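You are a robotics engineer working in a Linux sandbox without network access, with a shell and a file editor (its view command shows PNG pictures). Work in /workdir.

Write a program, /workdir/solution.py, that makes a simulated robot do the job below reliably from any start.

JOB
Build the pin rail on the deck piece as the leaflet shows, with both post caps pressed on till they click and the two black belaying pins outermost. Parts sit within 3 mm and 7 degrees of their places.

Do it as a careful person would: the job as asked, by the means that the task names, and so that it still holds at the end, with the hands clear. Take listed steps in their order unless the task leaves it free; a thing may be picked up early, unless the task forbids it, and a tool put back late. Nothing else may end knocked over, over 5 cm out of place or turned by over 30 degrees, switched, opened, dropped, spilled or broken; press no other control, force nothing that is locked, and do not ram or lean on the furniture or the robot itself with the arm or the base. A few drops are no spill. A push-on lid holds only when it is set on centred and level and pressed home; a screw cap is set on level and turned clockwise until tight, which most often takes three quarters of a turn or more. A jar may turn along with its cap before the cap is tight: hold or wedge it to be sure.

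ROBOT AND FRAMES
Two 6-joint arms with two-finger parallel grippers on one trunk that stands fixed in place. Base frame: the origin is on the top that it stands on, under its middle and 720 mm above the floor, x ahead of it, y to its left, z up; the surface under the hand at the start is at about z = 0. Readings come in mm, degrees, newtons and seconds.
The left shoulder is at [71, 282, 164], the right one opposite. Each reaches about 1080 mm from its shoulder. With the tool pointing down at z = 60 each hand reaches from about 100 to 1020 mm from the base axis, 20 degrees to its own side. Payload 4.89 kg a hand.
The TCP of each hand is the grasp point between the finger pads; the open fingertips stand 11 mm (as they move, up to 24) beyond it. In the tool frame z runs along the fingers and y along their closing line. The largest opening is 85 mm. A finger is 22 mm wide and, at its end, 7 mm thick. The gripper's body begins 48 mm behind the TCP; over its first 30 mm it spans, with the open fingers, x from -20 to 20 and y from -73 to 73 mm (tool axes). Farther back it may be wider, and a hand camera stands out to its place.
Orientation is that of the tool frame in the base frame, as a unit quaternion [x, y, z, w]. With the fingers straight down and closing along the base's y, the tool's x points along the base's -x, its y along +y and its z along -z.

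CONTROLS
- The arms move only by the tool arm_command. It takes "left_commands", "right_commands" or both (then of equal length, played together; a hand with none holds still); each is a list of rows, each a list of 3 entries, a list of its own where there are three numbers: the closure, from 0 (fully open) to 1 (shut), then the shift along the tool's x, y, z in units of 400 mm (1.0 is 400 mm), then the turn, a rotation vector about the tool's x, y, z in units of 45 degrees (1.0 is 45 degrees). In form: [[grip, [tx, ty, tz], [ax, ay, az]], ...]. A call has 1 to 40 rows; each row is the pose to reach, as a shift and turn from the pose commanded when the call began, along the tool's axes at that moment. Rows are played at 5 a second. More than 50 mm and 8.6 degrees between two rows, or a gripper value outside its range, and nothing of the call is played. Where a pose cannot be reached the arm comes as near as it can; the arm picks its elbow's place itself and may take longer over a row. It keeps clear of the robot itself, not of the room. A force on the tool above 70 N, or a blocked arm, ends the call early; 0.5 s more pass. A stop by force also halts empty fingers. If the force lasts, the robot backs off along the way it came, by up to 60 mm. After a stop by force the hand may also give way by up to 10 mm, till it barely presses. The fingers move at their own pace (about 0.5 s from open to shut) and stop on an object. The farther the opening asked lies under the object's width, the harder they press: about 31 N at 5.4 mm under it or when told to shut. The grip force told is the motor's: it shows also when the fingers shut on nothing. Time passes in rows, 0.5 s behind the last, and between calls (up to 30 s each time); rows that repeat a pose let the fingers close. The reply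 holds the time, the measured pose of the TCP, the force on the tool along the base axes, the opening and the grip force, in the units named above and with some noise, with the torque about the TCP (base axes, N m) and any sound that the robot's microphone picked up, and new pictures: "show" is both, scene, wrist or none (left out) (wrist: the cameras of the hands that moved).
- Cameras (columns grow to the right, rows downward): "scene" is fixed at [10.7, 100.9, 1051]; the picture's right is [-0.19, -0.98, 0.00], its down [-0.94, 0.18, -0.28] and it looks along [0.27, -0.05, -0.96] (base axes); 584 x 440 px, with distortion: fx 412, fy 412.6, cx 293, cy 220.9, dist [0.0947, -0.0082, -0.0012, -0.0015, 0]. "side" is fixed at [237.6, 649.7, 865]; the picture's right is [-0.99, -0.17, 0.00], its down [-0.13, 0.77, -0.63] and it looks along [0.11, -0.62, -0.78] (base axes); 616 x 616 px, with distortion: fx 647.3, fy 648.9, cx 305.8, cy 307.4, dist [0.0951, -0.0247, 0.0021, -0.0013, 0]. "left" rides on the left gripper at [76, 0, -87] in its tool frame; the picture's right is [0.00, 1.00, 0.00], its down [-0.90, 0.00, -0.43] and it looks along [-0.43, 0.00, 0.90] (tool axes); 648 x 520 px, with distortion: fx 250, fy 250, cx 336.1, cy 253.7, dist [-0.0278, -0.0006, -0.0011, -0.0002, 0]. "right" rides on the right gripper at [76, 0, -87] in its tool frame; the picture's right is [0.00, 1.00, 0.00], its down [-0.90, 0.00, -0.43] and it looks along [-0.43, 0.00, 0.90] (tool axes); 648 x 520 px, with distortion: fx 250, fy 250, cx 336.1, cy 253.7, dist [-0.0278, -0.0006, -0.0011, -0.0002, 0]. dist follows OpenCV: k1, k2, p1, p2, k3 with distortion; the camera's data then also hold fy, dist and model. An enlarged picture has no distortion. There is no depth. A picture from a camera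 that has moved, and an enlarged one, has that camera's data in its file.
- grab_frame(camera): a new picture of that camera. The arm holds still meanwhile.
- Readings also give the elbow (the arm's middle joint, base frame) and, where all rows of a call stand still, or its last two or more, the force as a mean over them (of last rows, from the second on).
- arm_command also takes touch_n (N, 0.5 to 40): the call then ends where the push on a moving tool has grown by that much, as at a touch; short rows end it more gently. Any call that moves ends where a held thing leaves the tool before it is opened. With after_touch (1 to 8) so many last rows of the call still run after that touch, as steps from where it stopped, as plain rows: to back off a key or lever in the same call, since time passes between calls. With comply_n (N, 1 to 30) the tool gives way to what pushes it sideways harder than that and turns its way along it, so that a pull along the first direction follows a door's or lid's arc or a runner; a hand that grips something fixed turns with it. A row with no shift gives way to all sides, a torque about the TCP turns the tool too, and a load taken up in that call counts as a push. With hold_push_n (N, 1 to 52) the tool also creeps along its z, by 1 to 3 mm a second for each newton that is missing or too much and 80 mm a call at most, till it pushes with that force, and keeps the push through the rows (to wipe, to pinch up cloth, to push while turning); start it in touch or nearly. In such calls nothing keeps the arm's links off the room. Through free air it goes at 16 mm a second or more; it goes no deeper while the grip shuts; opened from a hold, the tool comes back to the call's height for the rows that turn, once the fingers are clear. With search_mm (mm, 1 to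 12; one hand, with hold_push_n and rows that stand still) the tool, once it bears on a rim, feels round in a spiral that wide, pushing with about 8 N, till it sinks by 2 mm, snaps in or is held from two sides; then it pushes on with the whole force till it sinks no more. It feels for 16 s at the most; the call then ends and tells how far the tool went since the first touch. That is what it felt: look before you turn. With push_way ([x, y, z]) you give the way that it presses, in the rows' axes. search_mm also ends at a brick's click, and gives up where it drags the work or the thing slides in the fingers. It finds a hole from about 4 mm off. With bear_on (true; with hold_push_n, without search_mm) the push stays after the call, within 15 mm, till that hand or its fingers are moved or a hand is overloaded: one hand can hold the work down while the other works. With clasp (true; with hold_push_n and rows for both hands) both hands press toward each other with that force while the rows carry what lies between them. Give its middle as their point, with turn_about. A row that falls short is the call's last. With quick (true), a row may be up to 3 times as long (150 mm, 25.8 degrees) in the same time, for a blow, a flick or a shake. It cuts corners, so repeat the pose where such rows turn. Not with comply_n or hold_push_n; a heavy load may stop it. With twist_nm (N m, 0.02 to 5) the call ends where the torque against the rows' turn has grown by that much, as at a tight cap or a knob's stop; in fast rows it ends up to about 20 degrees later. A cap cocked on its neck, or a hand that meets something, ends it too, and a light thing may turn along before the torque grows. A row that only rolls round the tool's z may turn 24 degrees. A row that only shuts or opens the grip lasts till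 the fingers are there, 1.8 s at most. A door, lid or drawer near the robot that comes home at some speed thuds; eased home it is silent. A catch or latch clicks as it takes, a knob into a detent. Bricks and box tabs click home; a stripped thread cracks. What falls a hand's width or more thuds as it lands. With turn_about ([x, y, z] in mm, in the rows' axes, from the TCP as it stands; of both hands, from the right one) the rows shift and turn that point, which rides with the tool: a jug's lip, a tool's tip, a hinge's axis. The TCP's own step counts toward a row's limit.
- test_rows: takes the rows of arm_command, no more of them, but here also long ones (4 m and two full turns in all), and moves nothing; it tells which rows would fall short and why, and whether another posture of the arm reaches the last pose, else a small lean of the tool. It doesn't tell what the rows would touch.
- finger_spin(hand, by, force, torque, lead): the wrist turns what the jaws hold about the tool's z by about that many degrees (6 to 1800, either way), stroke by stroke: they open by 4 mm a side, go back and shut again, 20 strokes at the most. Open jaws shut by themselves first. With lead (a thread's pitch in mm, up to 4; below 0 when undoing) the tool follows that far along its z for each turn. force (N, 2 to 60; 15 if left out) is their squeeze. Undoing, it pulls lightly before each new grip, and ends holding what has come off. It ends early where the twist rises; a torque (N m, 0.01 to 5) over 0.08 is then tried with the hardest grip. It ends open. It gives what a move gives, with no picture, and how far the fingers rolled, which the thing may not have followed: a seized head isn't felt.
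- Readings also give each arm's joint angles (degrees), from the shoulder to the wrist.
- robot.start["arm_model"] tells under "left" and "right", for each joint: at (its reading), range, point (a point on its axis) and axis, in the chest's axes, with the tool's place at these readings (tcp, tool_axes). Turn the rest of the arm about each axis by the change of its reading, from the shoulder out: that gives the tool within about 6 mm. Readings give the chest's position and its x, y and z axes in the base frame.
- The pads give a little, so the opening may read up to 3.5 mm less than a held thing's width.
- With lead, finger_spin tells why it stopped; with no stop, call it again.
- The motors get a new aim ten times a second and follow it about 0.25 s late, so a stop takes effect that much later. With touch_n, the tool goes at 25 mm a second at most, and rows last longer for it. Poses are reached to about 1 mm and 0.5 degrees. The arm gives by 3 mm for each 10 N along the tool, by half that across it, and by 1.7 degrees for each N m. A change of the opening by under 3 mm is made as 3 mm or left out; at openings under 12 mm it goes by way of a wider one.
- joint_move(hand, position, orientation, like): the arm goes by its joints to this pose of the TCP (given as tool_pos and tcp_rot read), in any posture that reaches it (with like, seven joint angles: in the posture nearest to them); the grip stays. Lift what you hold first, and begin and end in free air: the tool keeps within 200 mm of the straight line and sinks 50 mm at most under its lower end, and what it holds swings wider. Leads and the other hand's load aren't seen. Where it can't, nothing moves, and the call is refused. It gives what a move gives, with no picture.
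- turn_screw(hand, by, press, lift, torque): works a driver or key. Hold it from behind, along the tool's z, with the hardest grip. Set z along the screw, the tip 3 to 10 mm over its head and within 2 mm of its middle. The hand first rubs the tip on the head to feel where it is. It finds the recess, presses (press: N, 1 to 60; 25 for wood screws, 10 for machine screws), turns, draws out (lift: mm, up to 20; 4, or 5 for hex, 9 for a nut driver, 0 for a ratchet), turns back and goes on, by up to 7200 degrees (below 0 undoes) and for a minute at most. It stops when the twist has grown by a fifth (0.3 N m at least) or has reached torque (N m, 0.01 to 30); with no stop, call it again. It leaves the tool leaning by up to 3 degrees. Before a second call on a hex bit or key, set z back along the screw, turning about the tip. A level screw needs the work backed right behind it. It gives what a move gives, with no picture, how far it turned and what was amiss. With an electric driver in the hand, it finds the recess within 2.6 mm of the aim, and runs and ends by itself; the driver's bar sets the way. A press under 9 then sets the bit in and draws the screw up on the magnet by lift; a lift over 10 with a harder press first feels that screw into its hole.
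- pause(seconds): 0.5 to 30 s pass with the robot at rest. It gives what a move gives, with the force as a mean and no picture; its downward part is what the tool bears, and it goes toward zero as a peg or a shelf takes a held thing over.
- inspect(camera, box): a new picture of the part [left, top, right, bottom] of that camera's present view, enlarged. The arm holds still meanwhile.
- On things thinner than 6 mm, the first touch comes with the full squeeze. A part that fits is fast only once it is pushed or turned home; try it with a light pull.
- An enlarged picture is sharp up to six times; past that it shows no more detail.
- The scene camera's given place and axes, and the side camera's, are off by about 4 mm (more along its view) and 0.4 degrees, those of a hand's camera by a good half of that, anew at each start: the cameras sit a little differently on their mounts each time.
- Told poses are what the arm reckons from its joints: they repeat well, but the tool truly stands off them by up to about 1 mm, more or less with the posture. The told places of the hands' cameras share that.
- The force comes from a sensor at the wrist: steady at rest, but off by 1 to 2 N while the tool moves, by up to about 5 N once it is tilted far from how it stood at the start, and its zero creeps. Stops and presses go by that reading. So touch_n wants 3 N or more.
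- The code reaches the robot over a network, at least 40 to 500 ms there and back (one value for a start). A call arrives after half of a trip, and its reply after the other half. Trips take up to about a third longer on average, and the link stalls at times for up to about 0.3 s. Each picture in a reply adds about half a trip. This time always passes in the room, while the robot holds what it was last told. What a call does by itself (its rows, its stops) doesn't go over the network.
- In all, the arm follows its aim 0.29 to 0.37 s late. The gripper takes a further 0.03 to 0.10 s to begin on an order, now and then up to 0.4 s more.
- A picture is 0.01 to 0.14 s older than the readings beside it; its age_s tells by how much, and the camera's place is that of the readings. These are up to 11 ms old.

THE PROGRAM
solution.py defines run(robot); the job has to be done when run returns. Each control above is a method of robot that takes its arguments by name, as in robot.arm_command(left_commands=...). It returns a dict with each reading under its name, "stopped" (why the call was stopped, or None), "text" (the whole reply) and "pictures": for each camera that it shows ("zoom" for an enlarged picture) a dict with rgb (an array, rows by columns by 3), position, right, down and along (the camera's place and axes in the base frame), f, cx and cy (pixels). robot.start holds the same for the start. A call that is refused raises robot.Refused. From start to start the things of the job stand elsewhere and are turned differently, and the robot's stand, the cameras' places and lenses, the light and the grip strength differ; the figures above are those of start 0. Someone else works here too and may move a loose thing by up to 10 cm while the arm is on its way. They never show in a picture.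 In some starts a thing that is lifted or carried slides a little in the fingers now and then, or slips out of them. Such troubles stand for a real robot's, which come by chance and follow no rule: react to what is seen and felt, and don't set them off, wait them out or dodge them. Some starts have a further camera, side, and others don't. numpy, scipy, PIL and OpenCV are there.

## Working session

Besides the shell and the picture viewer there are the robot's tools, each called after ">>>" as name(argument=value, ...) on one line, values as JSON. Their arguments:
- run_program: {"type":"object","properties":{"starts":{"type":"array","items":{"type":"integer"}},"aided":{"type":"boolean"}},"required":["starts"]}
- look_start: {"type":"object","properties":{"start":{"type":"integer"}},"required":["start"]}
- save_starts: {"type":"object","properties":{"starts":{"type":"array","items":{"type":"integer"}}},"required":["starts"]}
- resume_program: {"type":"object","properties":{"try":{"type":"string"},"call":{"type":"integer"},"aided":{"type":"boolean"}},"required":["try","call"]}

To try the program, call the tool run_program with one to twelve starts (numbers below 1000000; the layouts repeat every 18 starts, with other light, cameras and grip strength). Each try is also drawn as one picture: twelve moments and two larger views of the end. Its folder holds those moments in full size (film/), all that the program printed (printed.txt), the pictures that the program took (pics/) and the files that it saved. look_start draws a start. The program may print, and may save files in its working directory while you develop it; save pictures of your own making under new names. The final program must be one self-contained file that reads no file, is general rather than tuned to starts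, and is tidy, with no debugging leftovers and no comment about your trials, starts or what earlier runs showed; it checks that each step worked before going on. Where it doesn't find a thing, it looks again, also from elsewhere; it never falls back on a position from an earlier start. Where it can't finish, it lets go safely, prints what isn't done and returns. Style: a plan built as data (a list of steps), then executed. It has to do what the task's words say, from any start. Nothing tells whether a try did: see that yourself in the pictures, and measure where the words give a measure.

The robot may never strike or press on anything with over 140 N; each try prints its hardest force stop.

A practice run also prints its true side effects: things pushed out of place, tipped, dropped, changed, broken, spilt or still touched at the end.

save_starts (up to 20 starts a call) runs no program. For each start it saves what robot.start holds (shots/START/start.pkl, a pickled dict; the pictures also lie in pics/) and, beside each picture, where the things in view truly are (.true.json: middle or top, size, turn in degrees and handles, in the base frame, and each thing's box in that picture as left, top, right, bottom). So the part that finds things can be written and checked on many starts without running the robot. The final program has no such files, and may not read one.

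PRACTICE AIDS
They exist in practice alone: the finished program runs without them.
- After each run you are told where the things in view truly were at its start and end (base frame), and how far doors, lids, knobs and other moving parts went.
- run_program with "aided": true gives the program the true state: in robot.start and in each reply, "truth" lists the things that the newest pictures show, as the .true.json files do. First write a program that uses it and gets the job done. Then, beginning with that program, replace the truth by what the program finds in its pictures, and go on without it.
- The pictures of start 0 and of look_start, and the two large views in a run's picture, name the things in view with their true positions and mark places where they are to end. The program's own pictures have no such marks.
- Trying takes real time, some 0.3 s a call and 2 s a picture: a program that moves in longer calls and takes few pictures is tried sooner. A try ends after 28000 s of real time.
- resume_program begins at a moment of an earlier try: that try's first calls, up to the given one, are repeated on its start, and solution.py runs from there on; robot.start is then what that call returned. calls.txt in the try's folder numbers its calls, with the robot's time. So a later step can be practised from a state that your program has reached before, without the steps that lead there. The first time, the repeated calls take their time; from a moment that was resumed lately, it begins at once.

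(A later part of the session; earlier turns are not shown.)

>>> run_program(starts=[224,225,226,227,228,229,230,231,232,233,234,235])

```text
start 224: the program ran to its end; ended at 555 s after 351 calls; force stops 0; side effects: none; picture: runs/048_start224/film.png
truly, at the start (base frame, mm): bitt post middle [390.0, 175.0, 60.0], turned -90.0 degrees; bitt post middle [390.0, 230.0, 60.0], turned -90.0 degrees; pin rail middle [202.0, 4.0, 14.0], turned -66.0 degrees; iron belaying pin middle [395.0, -230.0, 40.0], turned -90.0 degrees; wooden belaying pin middle [395.0, -175.0, 40.0], turned -90.0 degrees; wooden belaying pin middle [330.0, -175.0, 40.0], turned -90.0 degrees; wooden belaying pin middle [330.0, -230.0, 40.0], turned -90.0 degrees; wooden belaying pin middle [265.0, -230.0, 40.0], turned -90.0 degrees; iron belaying pin middle [265.0, -175.0, 40.0], turned -90.0 degrees; post cap middle [298.0, 271.0, 12.0], turned 166.0 degrees; post cap middle [203.0, 253.0, 12.0], turned -159.0 degrees; pin rail leaflet middle [628.0, -81.0, 133.0], turned -91.0 degrees; deck piece middle [330.0, 0.0, 22.0], turned -90.0 degrees; pin rail board middle [340.0, 0.0, 16.0], turned -90.0 degrees
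truly, at the end (base frame, mm): bitt post middle [330.0, -104.0, 71.0], turned -90.0 degrees; bitt post middle [330.0, 104.0, 71.0], turned -90.0 degrees; pin rail middle [330.0, -1.0, 107.0], turned -90.0 degrees; iron belaying pin middle [330.0, -71.0, 113.0], turned -150.0 degrees; wooden belaying pin middle [330.0, -43.0, 113.0], turned -30.0 degrees; wooden belaying pin middle [330.0, 13.0, 113.0], turned -90.0 degrees; wooden belaying pin middle [330.0, -15.0, 113.0], turned -30.0 degrees; wooden belaying pin middle [330.0, 41.0, 113.0], turned -31.0 degrees; iron belaying pin middle [330.0, 69.0, 113.0], turned -150.0 degrees; post cap middle [330.0, -104.0, 126.0], turned -105.0 degrees; post cap middle [330.0, 104.0, 126.0], turned -163.0 degrees; pin rail leaflet middle [628.0, -81.0, 133.0], turned -91.0 degrees
Done: set the right post
Done: set the left post
Done: lay the rail
Done: set the right cap
Done: set the left cap
Done: press the right cap
Done: press the left cap
Done: set a black pin in hole 1
Done: set a wooden pin in hole 2
Done: set a wooden pin in hole 3
Done: set a wooden pin in hole 4
Done: set a wooden pin in hole 5
Done: set a black pin in hole 6
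The pin rail is built.

start 225: the program ran to its end; ended at 3116 s after 1853 calls; force stops 0; side effects: none; picture: runs/048_start225/film.png
truly, at the start (base frame, mm): bitt post middle [390.0, 175.0, 60.0], turned -90.0 degrees; bitt post middle [390.0, 230.0, 60.0], turned -90.0 degrees; pin rail middle [238.0, 85.0, 16.0], turned 80.0 degrees; iron belaying pin middle [395.0, -230.0, 40.0], turned -90.0 degrees; wooden belaying pin middle [395.0, -175.0, 40.0], turned -90.0 degrees; wooden belaying pin middle [330.0, -175.0, 40.0], turned -90.0 degrees; wooden belaying pin middle [330.0, -230.0, 40.0], turned -90.0 degrees; wooden belaying pin middle [265.0, -230.0, 40.0], turned -90.0 degrees; iron belaying pin middle [265.0, -175.0, 40.0], turned -90.0 degrees; post cap middle [366.0, 274.0, 12.0], turned 73.0 degrees; post cap middle [271.0, 257.0, 21.0], turned 50.0 degrees; pin rail leaflet middle [616.0, 3.0, 133.0], turned -86.0 degrees; deck piece middle [330.0, 0.0, 22.0], turned -90.0 degrees; pin rail board middle [340.0, 0.0, 16.0], turned -90.0 degrees
truly, at the end (base frame, mm): bitt post middle [330.0, -104.0, 71.0], turned -90.0 degrees; bitt post middle [330.0, 104.0, 71.0], turned -90.0 degrees; pin rail middle [330.0, 0.0, 107.0], turned 90.0 degrees; iron belaying pin middle [330.0, -70.0, 113.0], turned -135.0 degrees; wooden belaying pin middle [330.0, -41.0, 113.0], turned -105.0 degrees; wooden belaying pin middle [514.0, -7.0, 6.0], turned 2.0 degrees; wooden belaying pin middle [497.0, 53.0, 6.0], turned 162.0 degrees; wooden belaying pin middle [330.0, 42.0, 113.0], turned -45.0 degrees; iron belaying pin middle [330.0, 70.0, 113.0], turned -30.0 degrees; post cap middle [330.0, 104.0, 126.0], turned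 41.0 degrees; post cap middle [330.0, -104.0, 126.0], turned 47.0 degrees; pin rail leaflet middle [616.0, 3.0, 133.0], turned -86.0 degrees
set a black pin in hole 1
Done: set a wooden pin in hole 2
Done: set a wooden pin in hole 3
Done: set a wooden pin in hole 4
Trouble with 'set a wooden pin in hole 5': the hand has no room for the wooden pin as it is held
Done: set a wooden pin in hole 5
Done: set a black pin in hole 6
Trouble with 'set the left cap': the cap has left its seat
Trouble with 'set a wooden pin in hole 2': the wooden pin has left its seat
Trouble with 'set a wooden pin in hole 3': the wooden pin has left its seat
Trouble with 'set a wooden pin in hole 4': the wooden pin has left its seat
Done: set the left cap
Done: press the left cap
Done: set a wooden pin in hole 2
Trouble with 'set a wooden pin in hole 3': the wooden pin lies where no hand can take it
Trouble with 'set a wooden pin in hole 3': the wooden pin lies where no hand can take it
Trouble with 'set a wooden pin in hole 3': the wooden pin lies where no hand can take it
Trouble with 'set a wooden pin in hole 3': the wooden pin lies where no hand can take it
Trouble with 'set a wooden pin in hole 3': the wooden pin lies where no hand can take it
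Trouble with 'set a wooden pin in hole 4': the wooden pin lies where no hand can take it
Trouble with 'set a wooden pin in hole 4': the wooden pin lies where no hand can take it
Trouble with 'set a wooden pin in hole 4': the wooden pin lies where no hand can take it
Trouble with 'set a wooden pin in hole 4': the wooden pin lies where no hand can take it
Trouble with 'set a wooden pin in hole 4': the wooden pin lies where no hand can take it
Trouble with 'set a wooden pin in hole 3': the wooden pin lies where no hand can take it
Trouble with 'set a wooden pin in hole 3': the wooden pin lies where no hand can take it
Trouble with 'set a wooden pin in hole 3': the wooden pin lies where no hand can take it
Trouble with 'set a wooden pin in hole 3': the wooden pin lies where no hand can take it
Trouble with 'set a wooden pin in hole 3': the wooden pin lies where no hand can take it
Trouble with 'set a wooden pin in hole 4': the wooden pin lies where no hand can take it
Trouble with 'set a wooden pin in hole 4': the wooden pin lies where no hand can take it
Trouble with 'set a wooden pin in hole 4': the wooden pin lies where no hand can take it
Trouble with 'set a wooden pin in hole 4': the wooden pin lies where no hand can take it
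Trouble with 'set a wooden pin in hole 4': the wooden pin lies where no hand can take it
Not done: set a wooden pin in hole 3, set a wooden pin in hole 4

start 226: the program ran to its end; ended at 559 s after 356 calls; force stops 0; side effects: none; picture: runs/048_start226/film.png
truly, at the start (base frame, mm): bitt post middle [390.0, 275.0, 60.0], turned -90.0 degrees; bitt post middle [390.0, 330.0, 60.0], turned -90.0 degrees; pin rail middle [213.0, 97.0, 16.0], turned -64.0 degrees; iron belaying pin middle [395.0, -130.0, 40.0], turned -90.0 degrees; wooden belaying pin middle [395.0, -75.0, 40.0], turned -90.0 degrees; wooden belaying pin middle [330.0, -75.0, 40.0], turned -90.0 degrees; wooden belaying pin middle [330.0, -130.0, 40.0], turned -90.0 degrees; wooden belaying pin middle [265.0, -130.0, 40.0], turned -90.0 degrees; iron belaying pin middle [265.0, -75.0, 40.0], turned -90.0 degrees; post cap middle [229.0, 244.0, 21.0], turned 15.0 degrees; post cap middle [250.0, 308.0, 21.0], turned 99.0 degrees; pin rail leaflet middle [620.0, 157.0, 133.0], turned -90.0 degrees; deck piece middle [330.0, 100.0, 22.0], turned -90.0 degrees; pin rail board middle [340.0, 100.0, 16.0], turned -90.0 degrees
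truly, at the end (base frame, mm): bitt post middle [330.0, -4.0, 71.0], turned -90.0 degrees; bitt post middle [330.0, 204.0, 71.0], turned -90.0 degrees; pin rail middle [329.0, 100.0, 107.0], turned -90.0 degrees; iron belaying pin middle [329.0, 170.0, 113.0], turned -30.0 degrees; wooden belaying pin middle [329.0, 58.0, 113.0], turned -149.0 degrees; wooden belaying pin middle [329.0, 86.0, 113.0], turned -89.0 degrees; wooden belaying pin middle [330.0, 142.0, 113.0], turned -150.0 degrees; wooden belaying pin middle [330.0, 114.0, 113.0], turned -150.0 degrees; iron belaying pin middle [330.0, 30.0, 113.0], turned -30.0 degrees; post cap middle [330.0, -4.0, 126.0], turned 15.0 degrees; post cap middle [330.0, 204.0, 126.0], turned 92.0 degrees; pin rail leaflet middle [620.0, 157.0, 133.0], turned -90.0 degrees
Done: set the right post
Done: set the left post
Done: lay the rail
Done: set the right cap
Done: set the left cap
Done: press the right cap
Done: press the left cap
Done: set a black pin in hole 1
Done: set a wooden pin in hole 2
Done: set a wooden pin in hole 3
Done: set a wooden pin in hole 4
Done: set a wooden pin in hole 5
Done: set a black pin in hole 6
The pin rail is built.

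start 227: the program ran to its end; ended at 670 s after 365 calls; force stops 0; side effects: none; picture: runs/048_start227/film.png
truly, at the start (base frame, mm): bitt post middle [390.0, 175.0, 60.0], turned -90.0 degrees; bitt post middle [390.0, 230.0, 60.0], turned -90.0 degrees; pin rail middle [243.0, 0.0, 16.0], turned -90.0 degrees; iron belaying pin middle [395.0, -230.0, 40.0], turned -90.0 degrees; wooden belaying pin middle [395.0, -175.0, 40.0], turned -90.0 degrees; wooden belaying pin middle [330.0, -175.0, 40.0], turned -90.0 degrees; wooden belaying pin middle [330.0, -230.0, 40.0], turned -90.0 degrees; wooden belaying pin middle [265.0, -230.0, 40.0], turned -90.0 degrees; iron belaying pin middle [265.0, -175.0, 40.0], turned -90.0 degrees; post cap middle [287.0, 189.0, 21.0], turned 71.0 degrees; post cap middle [447.0, 244.0, 21.0], turned -65.0 degrees; pin rail leaflet middle [612.0, 30.0, 133.0], turned -94.0 degrees; deck piece middle [330.0, 0.0, 22.0], turned -90.0 degrees; pin rail board middle [340.0, 0.0, 16.0], turned -90.0 degrees
truly, at the end (base frame, mm): bitt post middle [330.0, -104.0, 71.0], turned -90.0 degrees; bitt post middle [330.0, 104.0, 71.0], turned -90.0 degrees; pin rail middle [330.0, -1.0, 107.0], turned -90.0 degrees; iron belaying pin middle [330.0, -71.0, 113.0], turned -29.0 degrees; wooden belaying pin middle [330.0, -43.0, 113.0], turned -150.0 degrees; wooden belaying pin middle [330.0, 13.0, 113.0], turned -90.0 degrees; wooden belaying pin middle [330.0, -15.0, 113.0], turned -150.0 degrees; wooden belaying pin middle [330.0, 41.0, 113.0], turned -150.0 degrees; iron belaying pin middle [330.0, 69.0, 113.0], turned -150.0 degrees; post cap middle [330.0, 104.0, 126.0], turned 74.0 degrees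; post cap middle [330.0, -104.0, 126.0], turned -72.0 degrees
Done: set the right post
Done: set the left post
Done: lay the rail
Done: set the right cap
Done: set the left cap
Done: press the right cap
Done: press the left cap
Done: set a black pin in hole 1
Done: set a wooden pin in hole 2
Done: set a wooden pin in hole 3
Done: set a wooden pin in hole 4
Done: set a wooden pin in hole 5
Done: set a black pin in hole 6
The pin rail is built.

start 228: the program ran to its end; ended at 665 s after 408 calls; force stops 0; side effects: none; picture: runs/048_start228/film.png
truly, at the start (base frame, mm): bitt post middle [340.0, 125.0, 60.0], turned -90.0 degrees; bitt post middle [340.0, 180.0, 60.0], turned -90.0 degrees; pin rail middle [155.0, -32.0, 15.0], turned -116.0 degrees; iron belaying pin middle [345.0, -280.0, 40.0], turned -90.0 degrees; wooden belaying pin middle [345.0, -225.0, 40.0], turned -90.0 degrees; wooden belaying pin middle [280.0, -225.0, 40.0], turned -90.0 degrees; wooden belaying pin middle [280.0, -280.0, 40.0], turned -90.0 degrees; wooden belaying pin middle [215.0, -280.0, 40.0], turned -90.0 degrees; iron belaying pin middle [215.0, -225.0, 40.0], turned -90.0 degrees; post cap middle [169.0, 204.0, 21.0], turned -120.0 degrees; post cap middle [153.0, 161.0, 12.0], turned 95.0 degrees; pin rail leaflet middle [575.0, -56.0, 133.0], turned -90.0 degrees; deck piece middle [280.0, -50.0, 22.0], turned -90.0 degrees; pin rail board middle [290.0, -50.0, 16.0], turned -90.0 degrees
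truly, at the end (base frame, mm): bitt post middle [280.0, -154.0, 71.0], turned -90.0 degrees; bitt post middle [280.0, 54.0, 71.0], turned -90.0 degrees; pin rail middle [280.0, -49.0, 107.0], turned -90.0 degrees; iron belaying pin middle [280.0, -120.0, 113.0], turned -130.0 degrees; wooden belaying pin middle [280.0, -91.0, 113.0], turned -150.0 degrees; wooden belaying pin middle [280.0, -35.0, 113.0], turned -89.0 degrees; wooden belaying pin middle [280.0, -64.0, 113.0], turned -149.0 degrees; wooden belaying pin middle [280.0, -8.0, 113.0], turned -89.0 degrees; iron belaying pin middle [280.0, 21.0, 113.0], turned -30.0 degrees; post cap middle [280.0, -154.0, 126.0], turned -120.0 degrees; post cap middle [280.0, 54.0, 126.0], turned 97.0 degrees; pin rail leaflet middle [575.0, -56.0, 133.0], turned -90.0 degrees
Done: set the right post
Done: set the left post
Trouble with 'lay the rail': the rail slipped out of the fingers
Trouble with 'lay the rail': the rail slipped out of the fingers
Done: lay the rail
Done: set the right cap
Done: set the left cap
Done: press the right cap
Done: press the left cap
Done: set a black pin in hole 1
Done: set a wooden pin in hole 2
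Done: set a wooden pin in hole 3
Done: set a wooden pin in hole 4
Done: set a wooden pin in hole 5
Done: set a black pin in hole 6
The pin rail is built.

start 229: the program ran to its end; ended at 957 s after 472 calls; force stops 0; side effects: none; picture: runs/048_start229/film.png
truly, at the start (base frame, mm): bitt post middle [340.0, 225.0, 60.0], turned -90.0 degrees; bitt post middle [340.0, 280.0, 60.0], turned -90.0 degrees; pin rail middle [156.0, 40.0, 15.0], turned -61.0 degrees; iron belaying pin middle [345.0, -180.0, 40.0], turned -90.0 degrees; wooden belaying pin middle [345.0, -125.0, 40.0], turned -90.0 degrees; wooden belaying pin middle [280.0, -125.0, 40.0], turned -90.0 degrees; wooden belaying pin middle [280.0, -180.0, 40.0], turned -90.0 degrees; wooden belaying pin middle [215.0, -180.0, 40.0], turned -90.0 degrees; iron belaying pin middle [215.0, -125.0, 40.0], turned -90.0 degrees; post cap middle [209.0, 207.0, 21.0], turned -34.0 degrees; post cap middle [260.0, 221.0, 21.0], turned -177.0 degrees; pin rail leaflet middle [554.0, -16.0, 133.0], turned -86.0 degrees; deck piece middle [280.0, 50.0, 22.0], turned -90.0 degrees; pin rail board middle [290.0, 50.0, 16.0], turned -90.0 degrees
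truly, at the end (base frame, mm): bitt post middle [280.0, -54.0, 71.0], turned -90.0 degrees; bitt post middle [280.0, 154.0, 71.0], turned -90.0 degrees; pin rail middle [280.0, 50.0, 107.0], turned -90.0 degrees; iron belaying pin middle [279.0, 120.0, 113.0], turned -151.0 degrees; wooden belaying pin middle [280.0, 8.0, 113.0], turned -139.0 degrees; wooden belaying pin middle [280.0, 36.0, 113.0], turned -90.0 degrees; wooden belaying pin middle [280.0, 92.0, 113.0], turned -151.0 degrees; wooden belaying pin middle [280.0, 64.0, 113.0], turned -65.0 degrees; iron belaying pin middle [280.0, -20.0, 113.0], turned -150.0 degrees; post cap middle [280.0, -54.0, 126.0], turned -38.0 degrees; post cap middle [280.0, 154.0, 126.0], turned -150.0 degrees; pin rail leaflet middle [554.0, -16.0, 133.0], turned -86.0 degrees
Done: set the right post
Done: set the left post
Trouble with 'lay the rail': the rail slipped out of the fingers
Done: lay the rail
Done: set the right cap
Done: set the left cap
Done: press the right cap
Done: press the left cap
Done: set a black pin in hole 1
Trouble with 'set a wooden pin in hole 2': the hand has no room for the wooden pin as it is held
Done: set a wooden pin in hole 2
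Done: set a wooden pin in hole 3
Done: set a wooden pin in hole 4
Done: set a wooden pin in hole 5
Done: set a black pin in hole 6
The pin rail is built.

start 230: the program ran to its end; ended at 710 s after 386 calls; force stops 0; side effects: none; picture: runs/048_start230/film.png
truly, at the start (base frame, mm): bitt post middle [390.0, 275.0, 60.0], turned -90.0 degrees; bitt post middle [390.0, 330.0, 60.0], turned -90.0 degrees; pin rail middle [219.0, 134.0, 16.0], turned -73.0 degrees; iron belaying pin middle [395.0, -130.0, 40.0], turned -90.0 degrees; wooden belaying pin middle [395.0, -75.0, 40.0], turned -90.0 degrees; wooden belaying pin middle [330.0, -75.0, 40.0], turned -90.0 degrees; wooden belaying pin middle [330.0, -130.0, 40.0], turned -90.0 degrees; wooden belaying pin middle [265.0, -130.0, 40.0], turned -90.0 degrees; iron belaying pin middle [265.0, -75.0, 40.0], turned -90.0 degrees; post cap middle [201.0, 334.0, 12.0], turned -120.0 degrees; post cap middle [277.0, 287.0, 21.0], turned -8.0 degrees; pin rail leaflet middle [622.0, -16.0, 133.0], turned -88.0 degrees; deck piece middle [330.0, 100.0, 22.0], turned -90.0 degrees; pin rail board middle [340.0, 100.0, 16.0], turned -90.0 degrees
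truly, at the end (base frame, mm): bitt post middle [330.0, -4.0, 71.0], turned -90.0 degrees; bitt post middle [330.0, 204.0, 71.0], turned -90.0 degrees; pin rail middle [330.0, 100.0, 107.0], turned -90.0 degrees; iron belaying pin middle [330.0, 171.0, 113.0], turned -150.0 degrees; wooden belaying pin middle [330.0, 59.0, 113.0], turned -32.0 degrees; wooden belaying pin middle [329.0, 86.0, 113.0], turned -91.0 degrees; wooden belaying pin middle [330.0, 143.0, 113.0], turned -151.0 degrees; wooden belaying pin middle [329.0, 114.0, 113.0], turned -31.0 degrees; iron belaying pin middle [330.0, 30.0, 113.0], turned -150.0 degrees; post cap middle [330.0, 204.0, 126.0], turned -90.0 degrees; post cap middle [330.0, -4.0, 126.0], turned -14.0 degrees; pin rail leaflet middle [622.0, -16.0, 133.0], turned -88.0 degrees
Done: set the right post
Done: set the left post
Done: lay the rail
Done: set the right cap
Done: set the left cap
Done: press the right cap
Done: press the left cap
Done: set a black pin in hole 1
Done: set a wooden pin in hole 2
Done: set a wooden pin in hole 3
Done: set a wooden pin in hole 4
Done: set a wooden pin in hole 5
Done: set a black pin in hole 6
The pin rail is built.

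start 231: the program ran to its end; ended at 694 s after 382 calls; force stops 0; side effects: none; picture: runs/048_start231/film.png
truly, at the start (base frame, mm): bitt post middle [340.0, 225.0, 60.0], turned -90.0 degrees; bitt post middle [340.0, 280.0, 60.0], turned -90.0 degrees; pin rail middle [177.0, 200.0, 16.0], turned -94.0 degrees; iron belaying pin middle [345.0, -180.0, 40.0], turned -90.0 degrees; wooden belaying pin middle [345.0, -125.0, 40.0], turned -90.0 degrees; wooden belaying pin middle [280.0, -125.0, 40.0], turned -90.0 degrees; wooden belaying pin middle [280.0, -180.0, 40.0], turned -90.0 degrees; wooden belaying pin middle [215.0, -180.0, 40.0], turned -90.0 degrees; iron belaying pin middle [215.0, -125.0, 40.0], turned -90.0 degrees; post cap middle [154.0, -8.0, 12.0], turned -179.0 degrees; post cap middle [246.0, 322.0, 12.0], turned 41.0 degrees; pin rail leaflet middle [545.0, 85.0, 133.0], turned -93.0 degrees; deck piece middle [280.0, 50.0, 22.0], turned -90.0 degrees; pin rail board middle [290.0, 50.0, 16.0], turned -90.0 degrees
truly, at the end (base frame, mm): bitt post middle [280.0, -54.0, 71.0], turned -90.0 degrees; bitt post middle [280.0, 154.0, 71.0], turned -90.0 degrees; pin rail middle [280.0, 50.0, 107.0], turned -90.0 degrees; iron belaying pin middle [281.0, 120.0, 113.0], turned -30.0 degrees; wooden belaying pin middle [280.0, 8.0, 113.0], turned -150.0 degrees; wooden belaying pin middle [280.0, 36.0, 113.0], turned -91.0 degrees; wooden belaying pin middle [280.0, 92.0, 113.0], turned -30.0 degrees; wooden belaying pin middle [280.0, 64.0, 113.0], turned -62.0 degrees; iron belaying pin middle [280.0, -20.0, 113.0], turned -150.0 degrees; post cap middle [280.0, -54.0, 126.0], turned -1.0 degrees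; post cap middle [280.0, 154.0, 126.0], turned 45.0 degrees
Done: set the right post
Done: set the left post
Done: lay the rail
Done: set the right cap
Done: set the left cap
Done: press the right cap
Done: press the left cap
Done: set a black pin in hole 1
Done: set a wooden pin in hole 2
Done: set a wooden pin in hole 3
Done: set a wooden pin in hole 4
Done: set a wooden pin in hole 5
Done: set a black pin in hole 6
The pin rail is built.

start 232: the program ran to its end; ended at 1733 s after 1051 calls; force stops 0; side effects: none; picture: runs/048_start232/film.png
truly, at the start (base frame, mm): bitt post middle [340.0, 225.0, 60.0], turned -90.0 degrees; bitt post middle [340.0, 280.0, 60.0], turned -90.0 degrees; pin rail middle [193.0, 50.0, 16.0], turned -90.0 degrees; iron belaying pin middle [345.0, -180.0, 40.0], turned -90.0 degrees; wooden belaying pin middle [345.0, -125.0, 40.0], turned -90.0 degrees; wooden belaying pin middle [280.0, -125.0, 40.0], turned -90.0 degrees; wooden belaying pin middle [280.0, -180.0, 40.0], turned -90.0 degrees; wooden belaying pin middle [215.0, -180.0, 40.0], turned -90.0 degrees; iron belaying pin middle [215.0, -125.0, 40.0], turned -90.0 degrees; post cap middle [182.0, 264.0, 21.0], turned -3.0 degrees; post cap middle [426.0, 312.0, 12.0], turned 80.0 degrees; pin rail leaflet middle [569.0, 87.0, 133.0], turned -91.0 degrees; deck piece middle [280.0, 50.0, 22.0], turned -90.0 degrees; pin rail board middle [290.0, 50.0, 16.0], turned -90.0 degrees
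truly, at the end (base frame, mm): bitt post middle [280.0, -54.0, 71.0], turned -90.0 degrees; bitt post middle [280.0, 154.0, 71.0], turned -90.0 degrees; pin rail middle [281.0, 50.0, 107.0], turned -90.0 degrees; iron belaying pin middle [466.0, 33.0, 6.0], turned 12.0 degrees; wooden belaying pin middle [281.0, 8.0, 113.0], turned -30.0 degrees; wooden belaying pin middle [281.0, 36.0, 113.0], turned -90.0 degrees; wooden belaying pin middle [281.0, 93.0, 113.0], turned -30.0 degrees; wooden belaying pin middle [281.0, 65.0, 113.0], turned -30.0 degrees; iron belaying pin middle [281.0, -19.0, 113.0], turned -30.0 degrees; post cap middle [281.0, 154.0, 126.0], turned 30.0 degrees; post cap middle [280.0, -54.0, 126.0], turned 47.0 degrees
Done: set the right post
Done: set the left post
Done: lay the rail
Done: set the right cap
Done: set the left cap
Done: press the right cap
Done: press the left cap
Done: set a black pin in hole 1
Done: set a wooden pin in hole 2
Done: set a wooden pin in hole 3
Done: set a wooden pin in hole 4
Done: set a wooden pin in hole 5
Trouble with 'set a black pin in hole 6': the black pin slipped out of the fingers
Trouble with 'set a black pin in hole 6': the black pin lies where no hand can take it
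Trouble with 'set a black pin in hole 6': the black pin lies where no hand can take it
Trouble with 'set a black pin in hole 6': the black pin lies where no hand can take it
Trouble with 'set a black pin in hole 6': the black pin lies where no hand can take it
Trouble with 'set a black pin in hole 6': the black pin lies where no hand can take it
Trouble with 'set a black pin in hole 6': the black pin lies where no hand can take it
Trouble with 'set a black pin in hole 6': the black pin is not to be seen where it was
Trouble with 'set a black pin in hole 6': the black pin is not to be seen where it was
Trouble with 'set a black pin in hole 6': the black pin lies where no hand can take it
Trouble with 'set a black pin in hole 6': the black pin lies where no hand can take it
Trouble with 'set a black pin in hole 6': the black pin lies where no hand can take it
Trouble with 'set a black pin in hole 6': the black pin lies where no hand can take it
Trouble with 'set a black pin in hole 6': the black pin lies where no hand can take it
Trouble with 'set a black pin in hole 6': the black pin is not to be seen where it was
Not done: set a black pin in hole 6

start 233: the program ran to its end; ended at 799 s after 490 calls; force stops 0; side effects: none; picture: runs/048_start233/film.png
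truly, at the start (base frame, mm): bitt post middle [290.0, 225.0, 60.0], turned -90.0 degrees; bitt post middle [290.0, 280.0, 60.0], turned -90.0 degrees; pin rail middle [101.0, 43.0, 11.0], turned 89.0 degrees; iron belaying pin middle [295.0, -180.0, 40.0], turned -90.0 degrees; wooden belaying pin middle [295.0, -125.0, 40.0], turned -90.0 degrees; wooden belaying pin middle [230.0, -125.0, 40.0], turned -90.0 degrees; wooden belaying pin middle [230.0, -180.0, 40.0], turned -90.0 degrees; wooden belaying pin middle [165.0, -180.0, 40.0], turned -90.0 degrees; iron belaying pin middle [165.0, -125.0, 40.0], turned -90.0 degrees; post cap middle [249.0, 307.0, 21.0], turned -45.0 degrees; post cap middle [116.0, 216.0, 21.0], turned 102.0 degrees; pin rail leaflet middle [505.0, 73.0, 133.0], turned -92.0 degrees
truly, at the end (base frame, mm): bitt post middle [230.0, -54.0, 71.0], turned -90.0 degrees; bitt post middle [230.0, 154.0, 71.0], turned -90.0 degrees; pin rail middle [231.0, 50.0, 107.0], turned 90.0 degrees; iron belaying pin middle [231.0, 120.0, 113.0], turned -134.0 degrees; wooden belaying pin middle [231.0, 8.0, 113.0], turned -59.0 degrees; wooden belaying pin middle [231.0, 36.0, 113.0], turned -91.0 degrees; wooden belaying pin middle [231.0, 92.0, 113.0], turned -165.0 degrees; wooden belaying pin middle [230.0, 64.0, 113.0], turned -31.0 degrees; iron belaying pin middle [231.0, -20.0, 113.0], turned -150.0 degrees; post cap middle [230.0, -54.0, 126.0], turned -45.0 degrees; post cap middle [230.0, 154.0, 126.0], turned 106.0 degrees
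Done: set the right post
Done: set the left post
Done: lay the rail
Done: set the right cap
Trouble with 'set the left cap': the cap slipped out of the fingers
Done: set the left cap
Done: press the right cap
Done: press the left cap
Done: set a black pin in hole 1
Done: set a wooden pin in hole 2
Done: set a wooden pin in hole 3
Done: set a wooden pin in hole 4
Trouble with 'set a wooden pin in hole 5': the hand has no room for the wooden pin as it is held
Trouble with 'set a wooden pin in hole 5': the wooden pin is not to be seen where it was
Done: set a wooden pin in hole 5
Done: set a black pin in hole 6
The pin rail is built.

start 234: the program ran to its end; ended at 801 s after 404 calls; force stops 0; side effects: none; picture: runs/048_start234/film.png
truly, at the start (base frame, mm): bitt post middle [390.0, 175.0, 60.0], turned -90.0 degrees; bitt post middle [390.0, 230.0, 60.0], turned -90.0 degrees; pin rail middle [199.0, 226.0, 13.0], turned -105.0 degrees; iron belaying pin middle [395.0, -230.0, 40.0], turned -90.0 degrees; wooden belaying pin middle [395.0, -175.0, 40.0], turned -90.0 degrees; wooden belaying pin middle [330.0, -175.0, 40.0], turned -90.0 degrees; wooden belaying pin middle [330.0, -230.0, 40.0], turned -90.0 degrees; wooden belaying pin middle [265.0, -230.0, 40.0], turned -90.0 degrees; iron belaying pin middle [265.0, -175.0, 40.0], turned -90.0 degrees; post cap middle [313.0, 272.0, 12.0], turned -152.0 degrees; post cap middle [450.0, 243.0, 21.0], turned 130.0 degrees; pin rail leaflet middle [593.0, 20.0, 133.0], turned -90.0 degrees; deck piece middle [330.0, 0.0, 22.0], turned -90.0 degrees; pin rail board middle [340.0, 0.0, 16.0], turned -90.0 degrees
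truly, at the end (base frame, mm): bitt post middle [330.0, -105.0, 71.0], turned -90.0 degrees; bitt post middle [330.0, 104.0, 71.0], turned -90.0 degrees; pin rail middle [331.0, -1.0, 107.0], turned -90.0 degrees; iron belaying pin middle [331.0, -70.0, 113.0], turned -150.0 degrees; wooden belaying pin middle [330.0, -43.0, 113.0], turned -150.0 degrees; wooden belaying pin middle [330.0, 13.0, 113.0], turned -90.0 degrees; wooden belaying pin middle [331.0, -15.0, 113.0], turned -29.0 degrees; wooden belaying pin middle [331.0, 41.0, 113.0], turned -150.0 degrees; iron belaying pin middle [331.0, 70.0, 113.0], turned -154.0 degrees; post cap middle [330.0, 104.0, 126.0], turned 119.0 degrees; post cap middle [330.0, -105.0, 126.0], turned 134.0 degrees
Done: set the right post
Done: set the left post
Done: lay the rail
Done: set the right cap
Done: set the left cap
Done: press the right cap
Done: press the left cap
Done: set a black pin in hole 1
Done: set a wooden pin in hole 2
Done: set a wooden pin in hole 3
Done: set a wooden pin in hole 4
Done: set a wooden pin in hole 5
Done: set a black pin in hole 6
The pin rail is built.

start 235: the program ran to its end; ended at 551 s after 357 calls; force stops 0; side effects: none; picture: runs/048_start235/film.png
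truly, at the start (base frame, mm): bitt post middle [390.0, 125.0, 60.0], turned -90.0 degrees; bitt post middle [390.0, 180.0, 60.0], turned -90.0 degrees; pin rail middle [243.0, -50.0, 16.0], turned -90.0 degrees; iron belaying pin middle [395.0, -280.0, 40.0], turned -90.0 degrees; wooden belaying pin middle [395.0, -225.0, 40.0], turned -90.0 degrees; wooden belaying pin middle [330.0, -225.0, 40.0], turned -90.0 degrees; wooden belaying pin middle [330.0, -280.0, 40.0], turned -90.0 degrees; wooden belaying pin middle [265.0, -280.0, 40.0], turned -90.0 degrees; iron belaying pin middle [265.0, -225.0, 40.0], turned -90.0 degrees; post cap middle [432.0, 176.0, 21.0], turned 145.0 degrees; post cap middle [256.0, 125.0, 21.0], turned 5.0 degrees; pin rail leaflet middle [593.0, -30.0, 133.0], turned -87.0 degrees; deck piece middle [330.0, -50.0, 22.0], turned -90.0 degrees; pin rail board middle [340.0, -50.0, 16.0], turned -90.0 degrees
truly, at the end (base frame, mm): bitt post middle [330.0, -154.0, 71.0], turned -90.0 degrees; bitt post middle [330.0, 54.0, 71.0], turned -90.0 degrees; pin rail middle [330.0, -49.0, 107.0], turned -90.0 degrees; iron belaying pin middle [330.0, -119.0, 113.0], turned -150.0 degrees; wooden belaying pin middle [330.0, -91.0, 113.0], turned -151.0 degrees; wooden belaying pin middle [330.0, -7.0, 113.0], turned -90.0 degrees; wooden belaying pin middle [330.0, -63.0, 113.0], turned -150.0 degrees; wooden belaying pin middle [330.0, -35.0, 113.0], turned -30.0 degrees; iron belaying pin middle [330.0, 21.0, 113.0], turned -30.0 degrees; post cap middle [330.0, -154.0, 126.0], turned 151.0 degrees; post cap middle [330.0, 54.0, 126.0], turned 13.0 degrees; pin rail leaflet middle [593.0, -30.0, 133.0], turned -87.0 degrees
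Done: set the right post
Done: set the left post
Done: lay the rail
Done: set the right cap
Done: set the left cap
Done: press the right cap
Done: press the left cap
Done: set a black pin in hole 1
Done: set a wooden pin in hole 2
Done: set a wooden pin in hole 3
Done: set a wooden pin in hole 4
Done: set a wooden pin in hole 5
Done: set a black pin in hole 6
The pin rail is built.
```

```bash
cd /workdir; cat runs/048_start225/printed.txt | head -30; ls runs/048_start232 runs/048_start232/pics | head -30; ls runs/048_start232/pics | wc -l; df -h . | tail -1
```

```text
Done: set the right post
Done: set the left post
Done: lay the rail
Done: set the right cap
Done: set the left cap
Done: press the right cap
Done: press the left cap
Done: set a black pin in hole 1
Done: set a wooden pin in hole 2
Done: set a wooden pin in hole 3
Done: set a wooden pin in hole 4
Trouble with 'set a wooden pin in hole 5': the hand has no room for the wooden pin as it is held
Done: set a wooden pin in hole 5
Done: set a black pin in hole 6
Trouble with 'set the left cap': the cap has left its seat
Trouble with 'set a wooden pin in hole 2': the wooden pin has left its seat
Trouble with 'set a wooden pin in hole 3': the wooden pin has left its seat
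Trouble with 'set a wooden pin in hole 4': the wooden pin has left its seat
Done: set the left cap
Done: press the left cap
Done: set a wooden pin in hole 2
Trouble with 'set a wooden pin in hole 3': the wooden pin lies where no hand can take it
Trouble with 'set a wooden pin in hole 3': the wooden pin lies where no hand can take it
Trouble with 'set a wooden pin in hole 3': the wooden pin lies where no hand can take it
Trouble with 'set a wooden pin in hole 3': the wooden pin lies where no hand can take it
Trouble with 'set a wooden pin in hole 3': the wooden pin lies where no hand can take it
Trouble with 'set a wooden pin in hole 4': the wooden pin lies where no hand can take it
Trouble with 'set a wooden pin in hole 4': the wooden pin lies where no hand can take it
Trouble with 'set a wooden pin in hole 4': the wooden pin lies where no hand can take it
Trouble with 'set a wooden pin in hole 4': the wooden pin lies where no hand can take it
runs/048_start232:
calls.txt
film
film.png
pics
printed.txt
solution.py

runs/048_start232/pics:
000_left.json
000_left.png
000_right.json
000_right.png
000_scene.json
000_scene.png
000_side.json
000_side.png
001_scene.json
001_scene.png
009_zoom.json
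009_zoom.png
010_zoom.json
010_zoom.png
019_zoom.json
019_zoom.png
020_zoom.json
020_zoom.png
024_zoom.json
024_zoom.png
029_zoom.json
300
/dev/vda        252G  8.1G   74G  10% /
```

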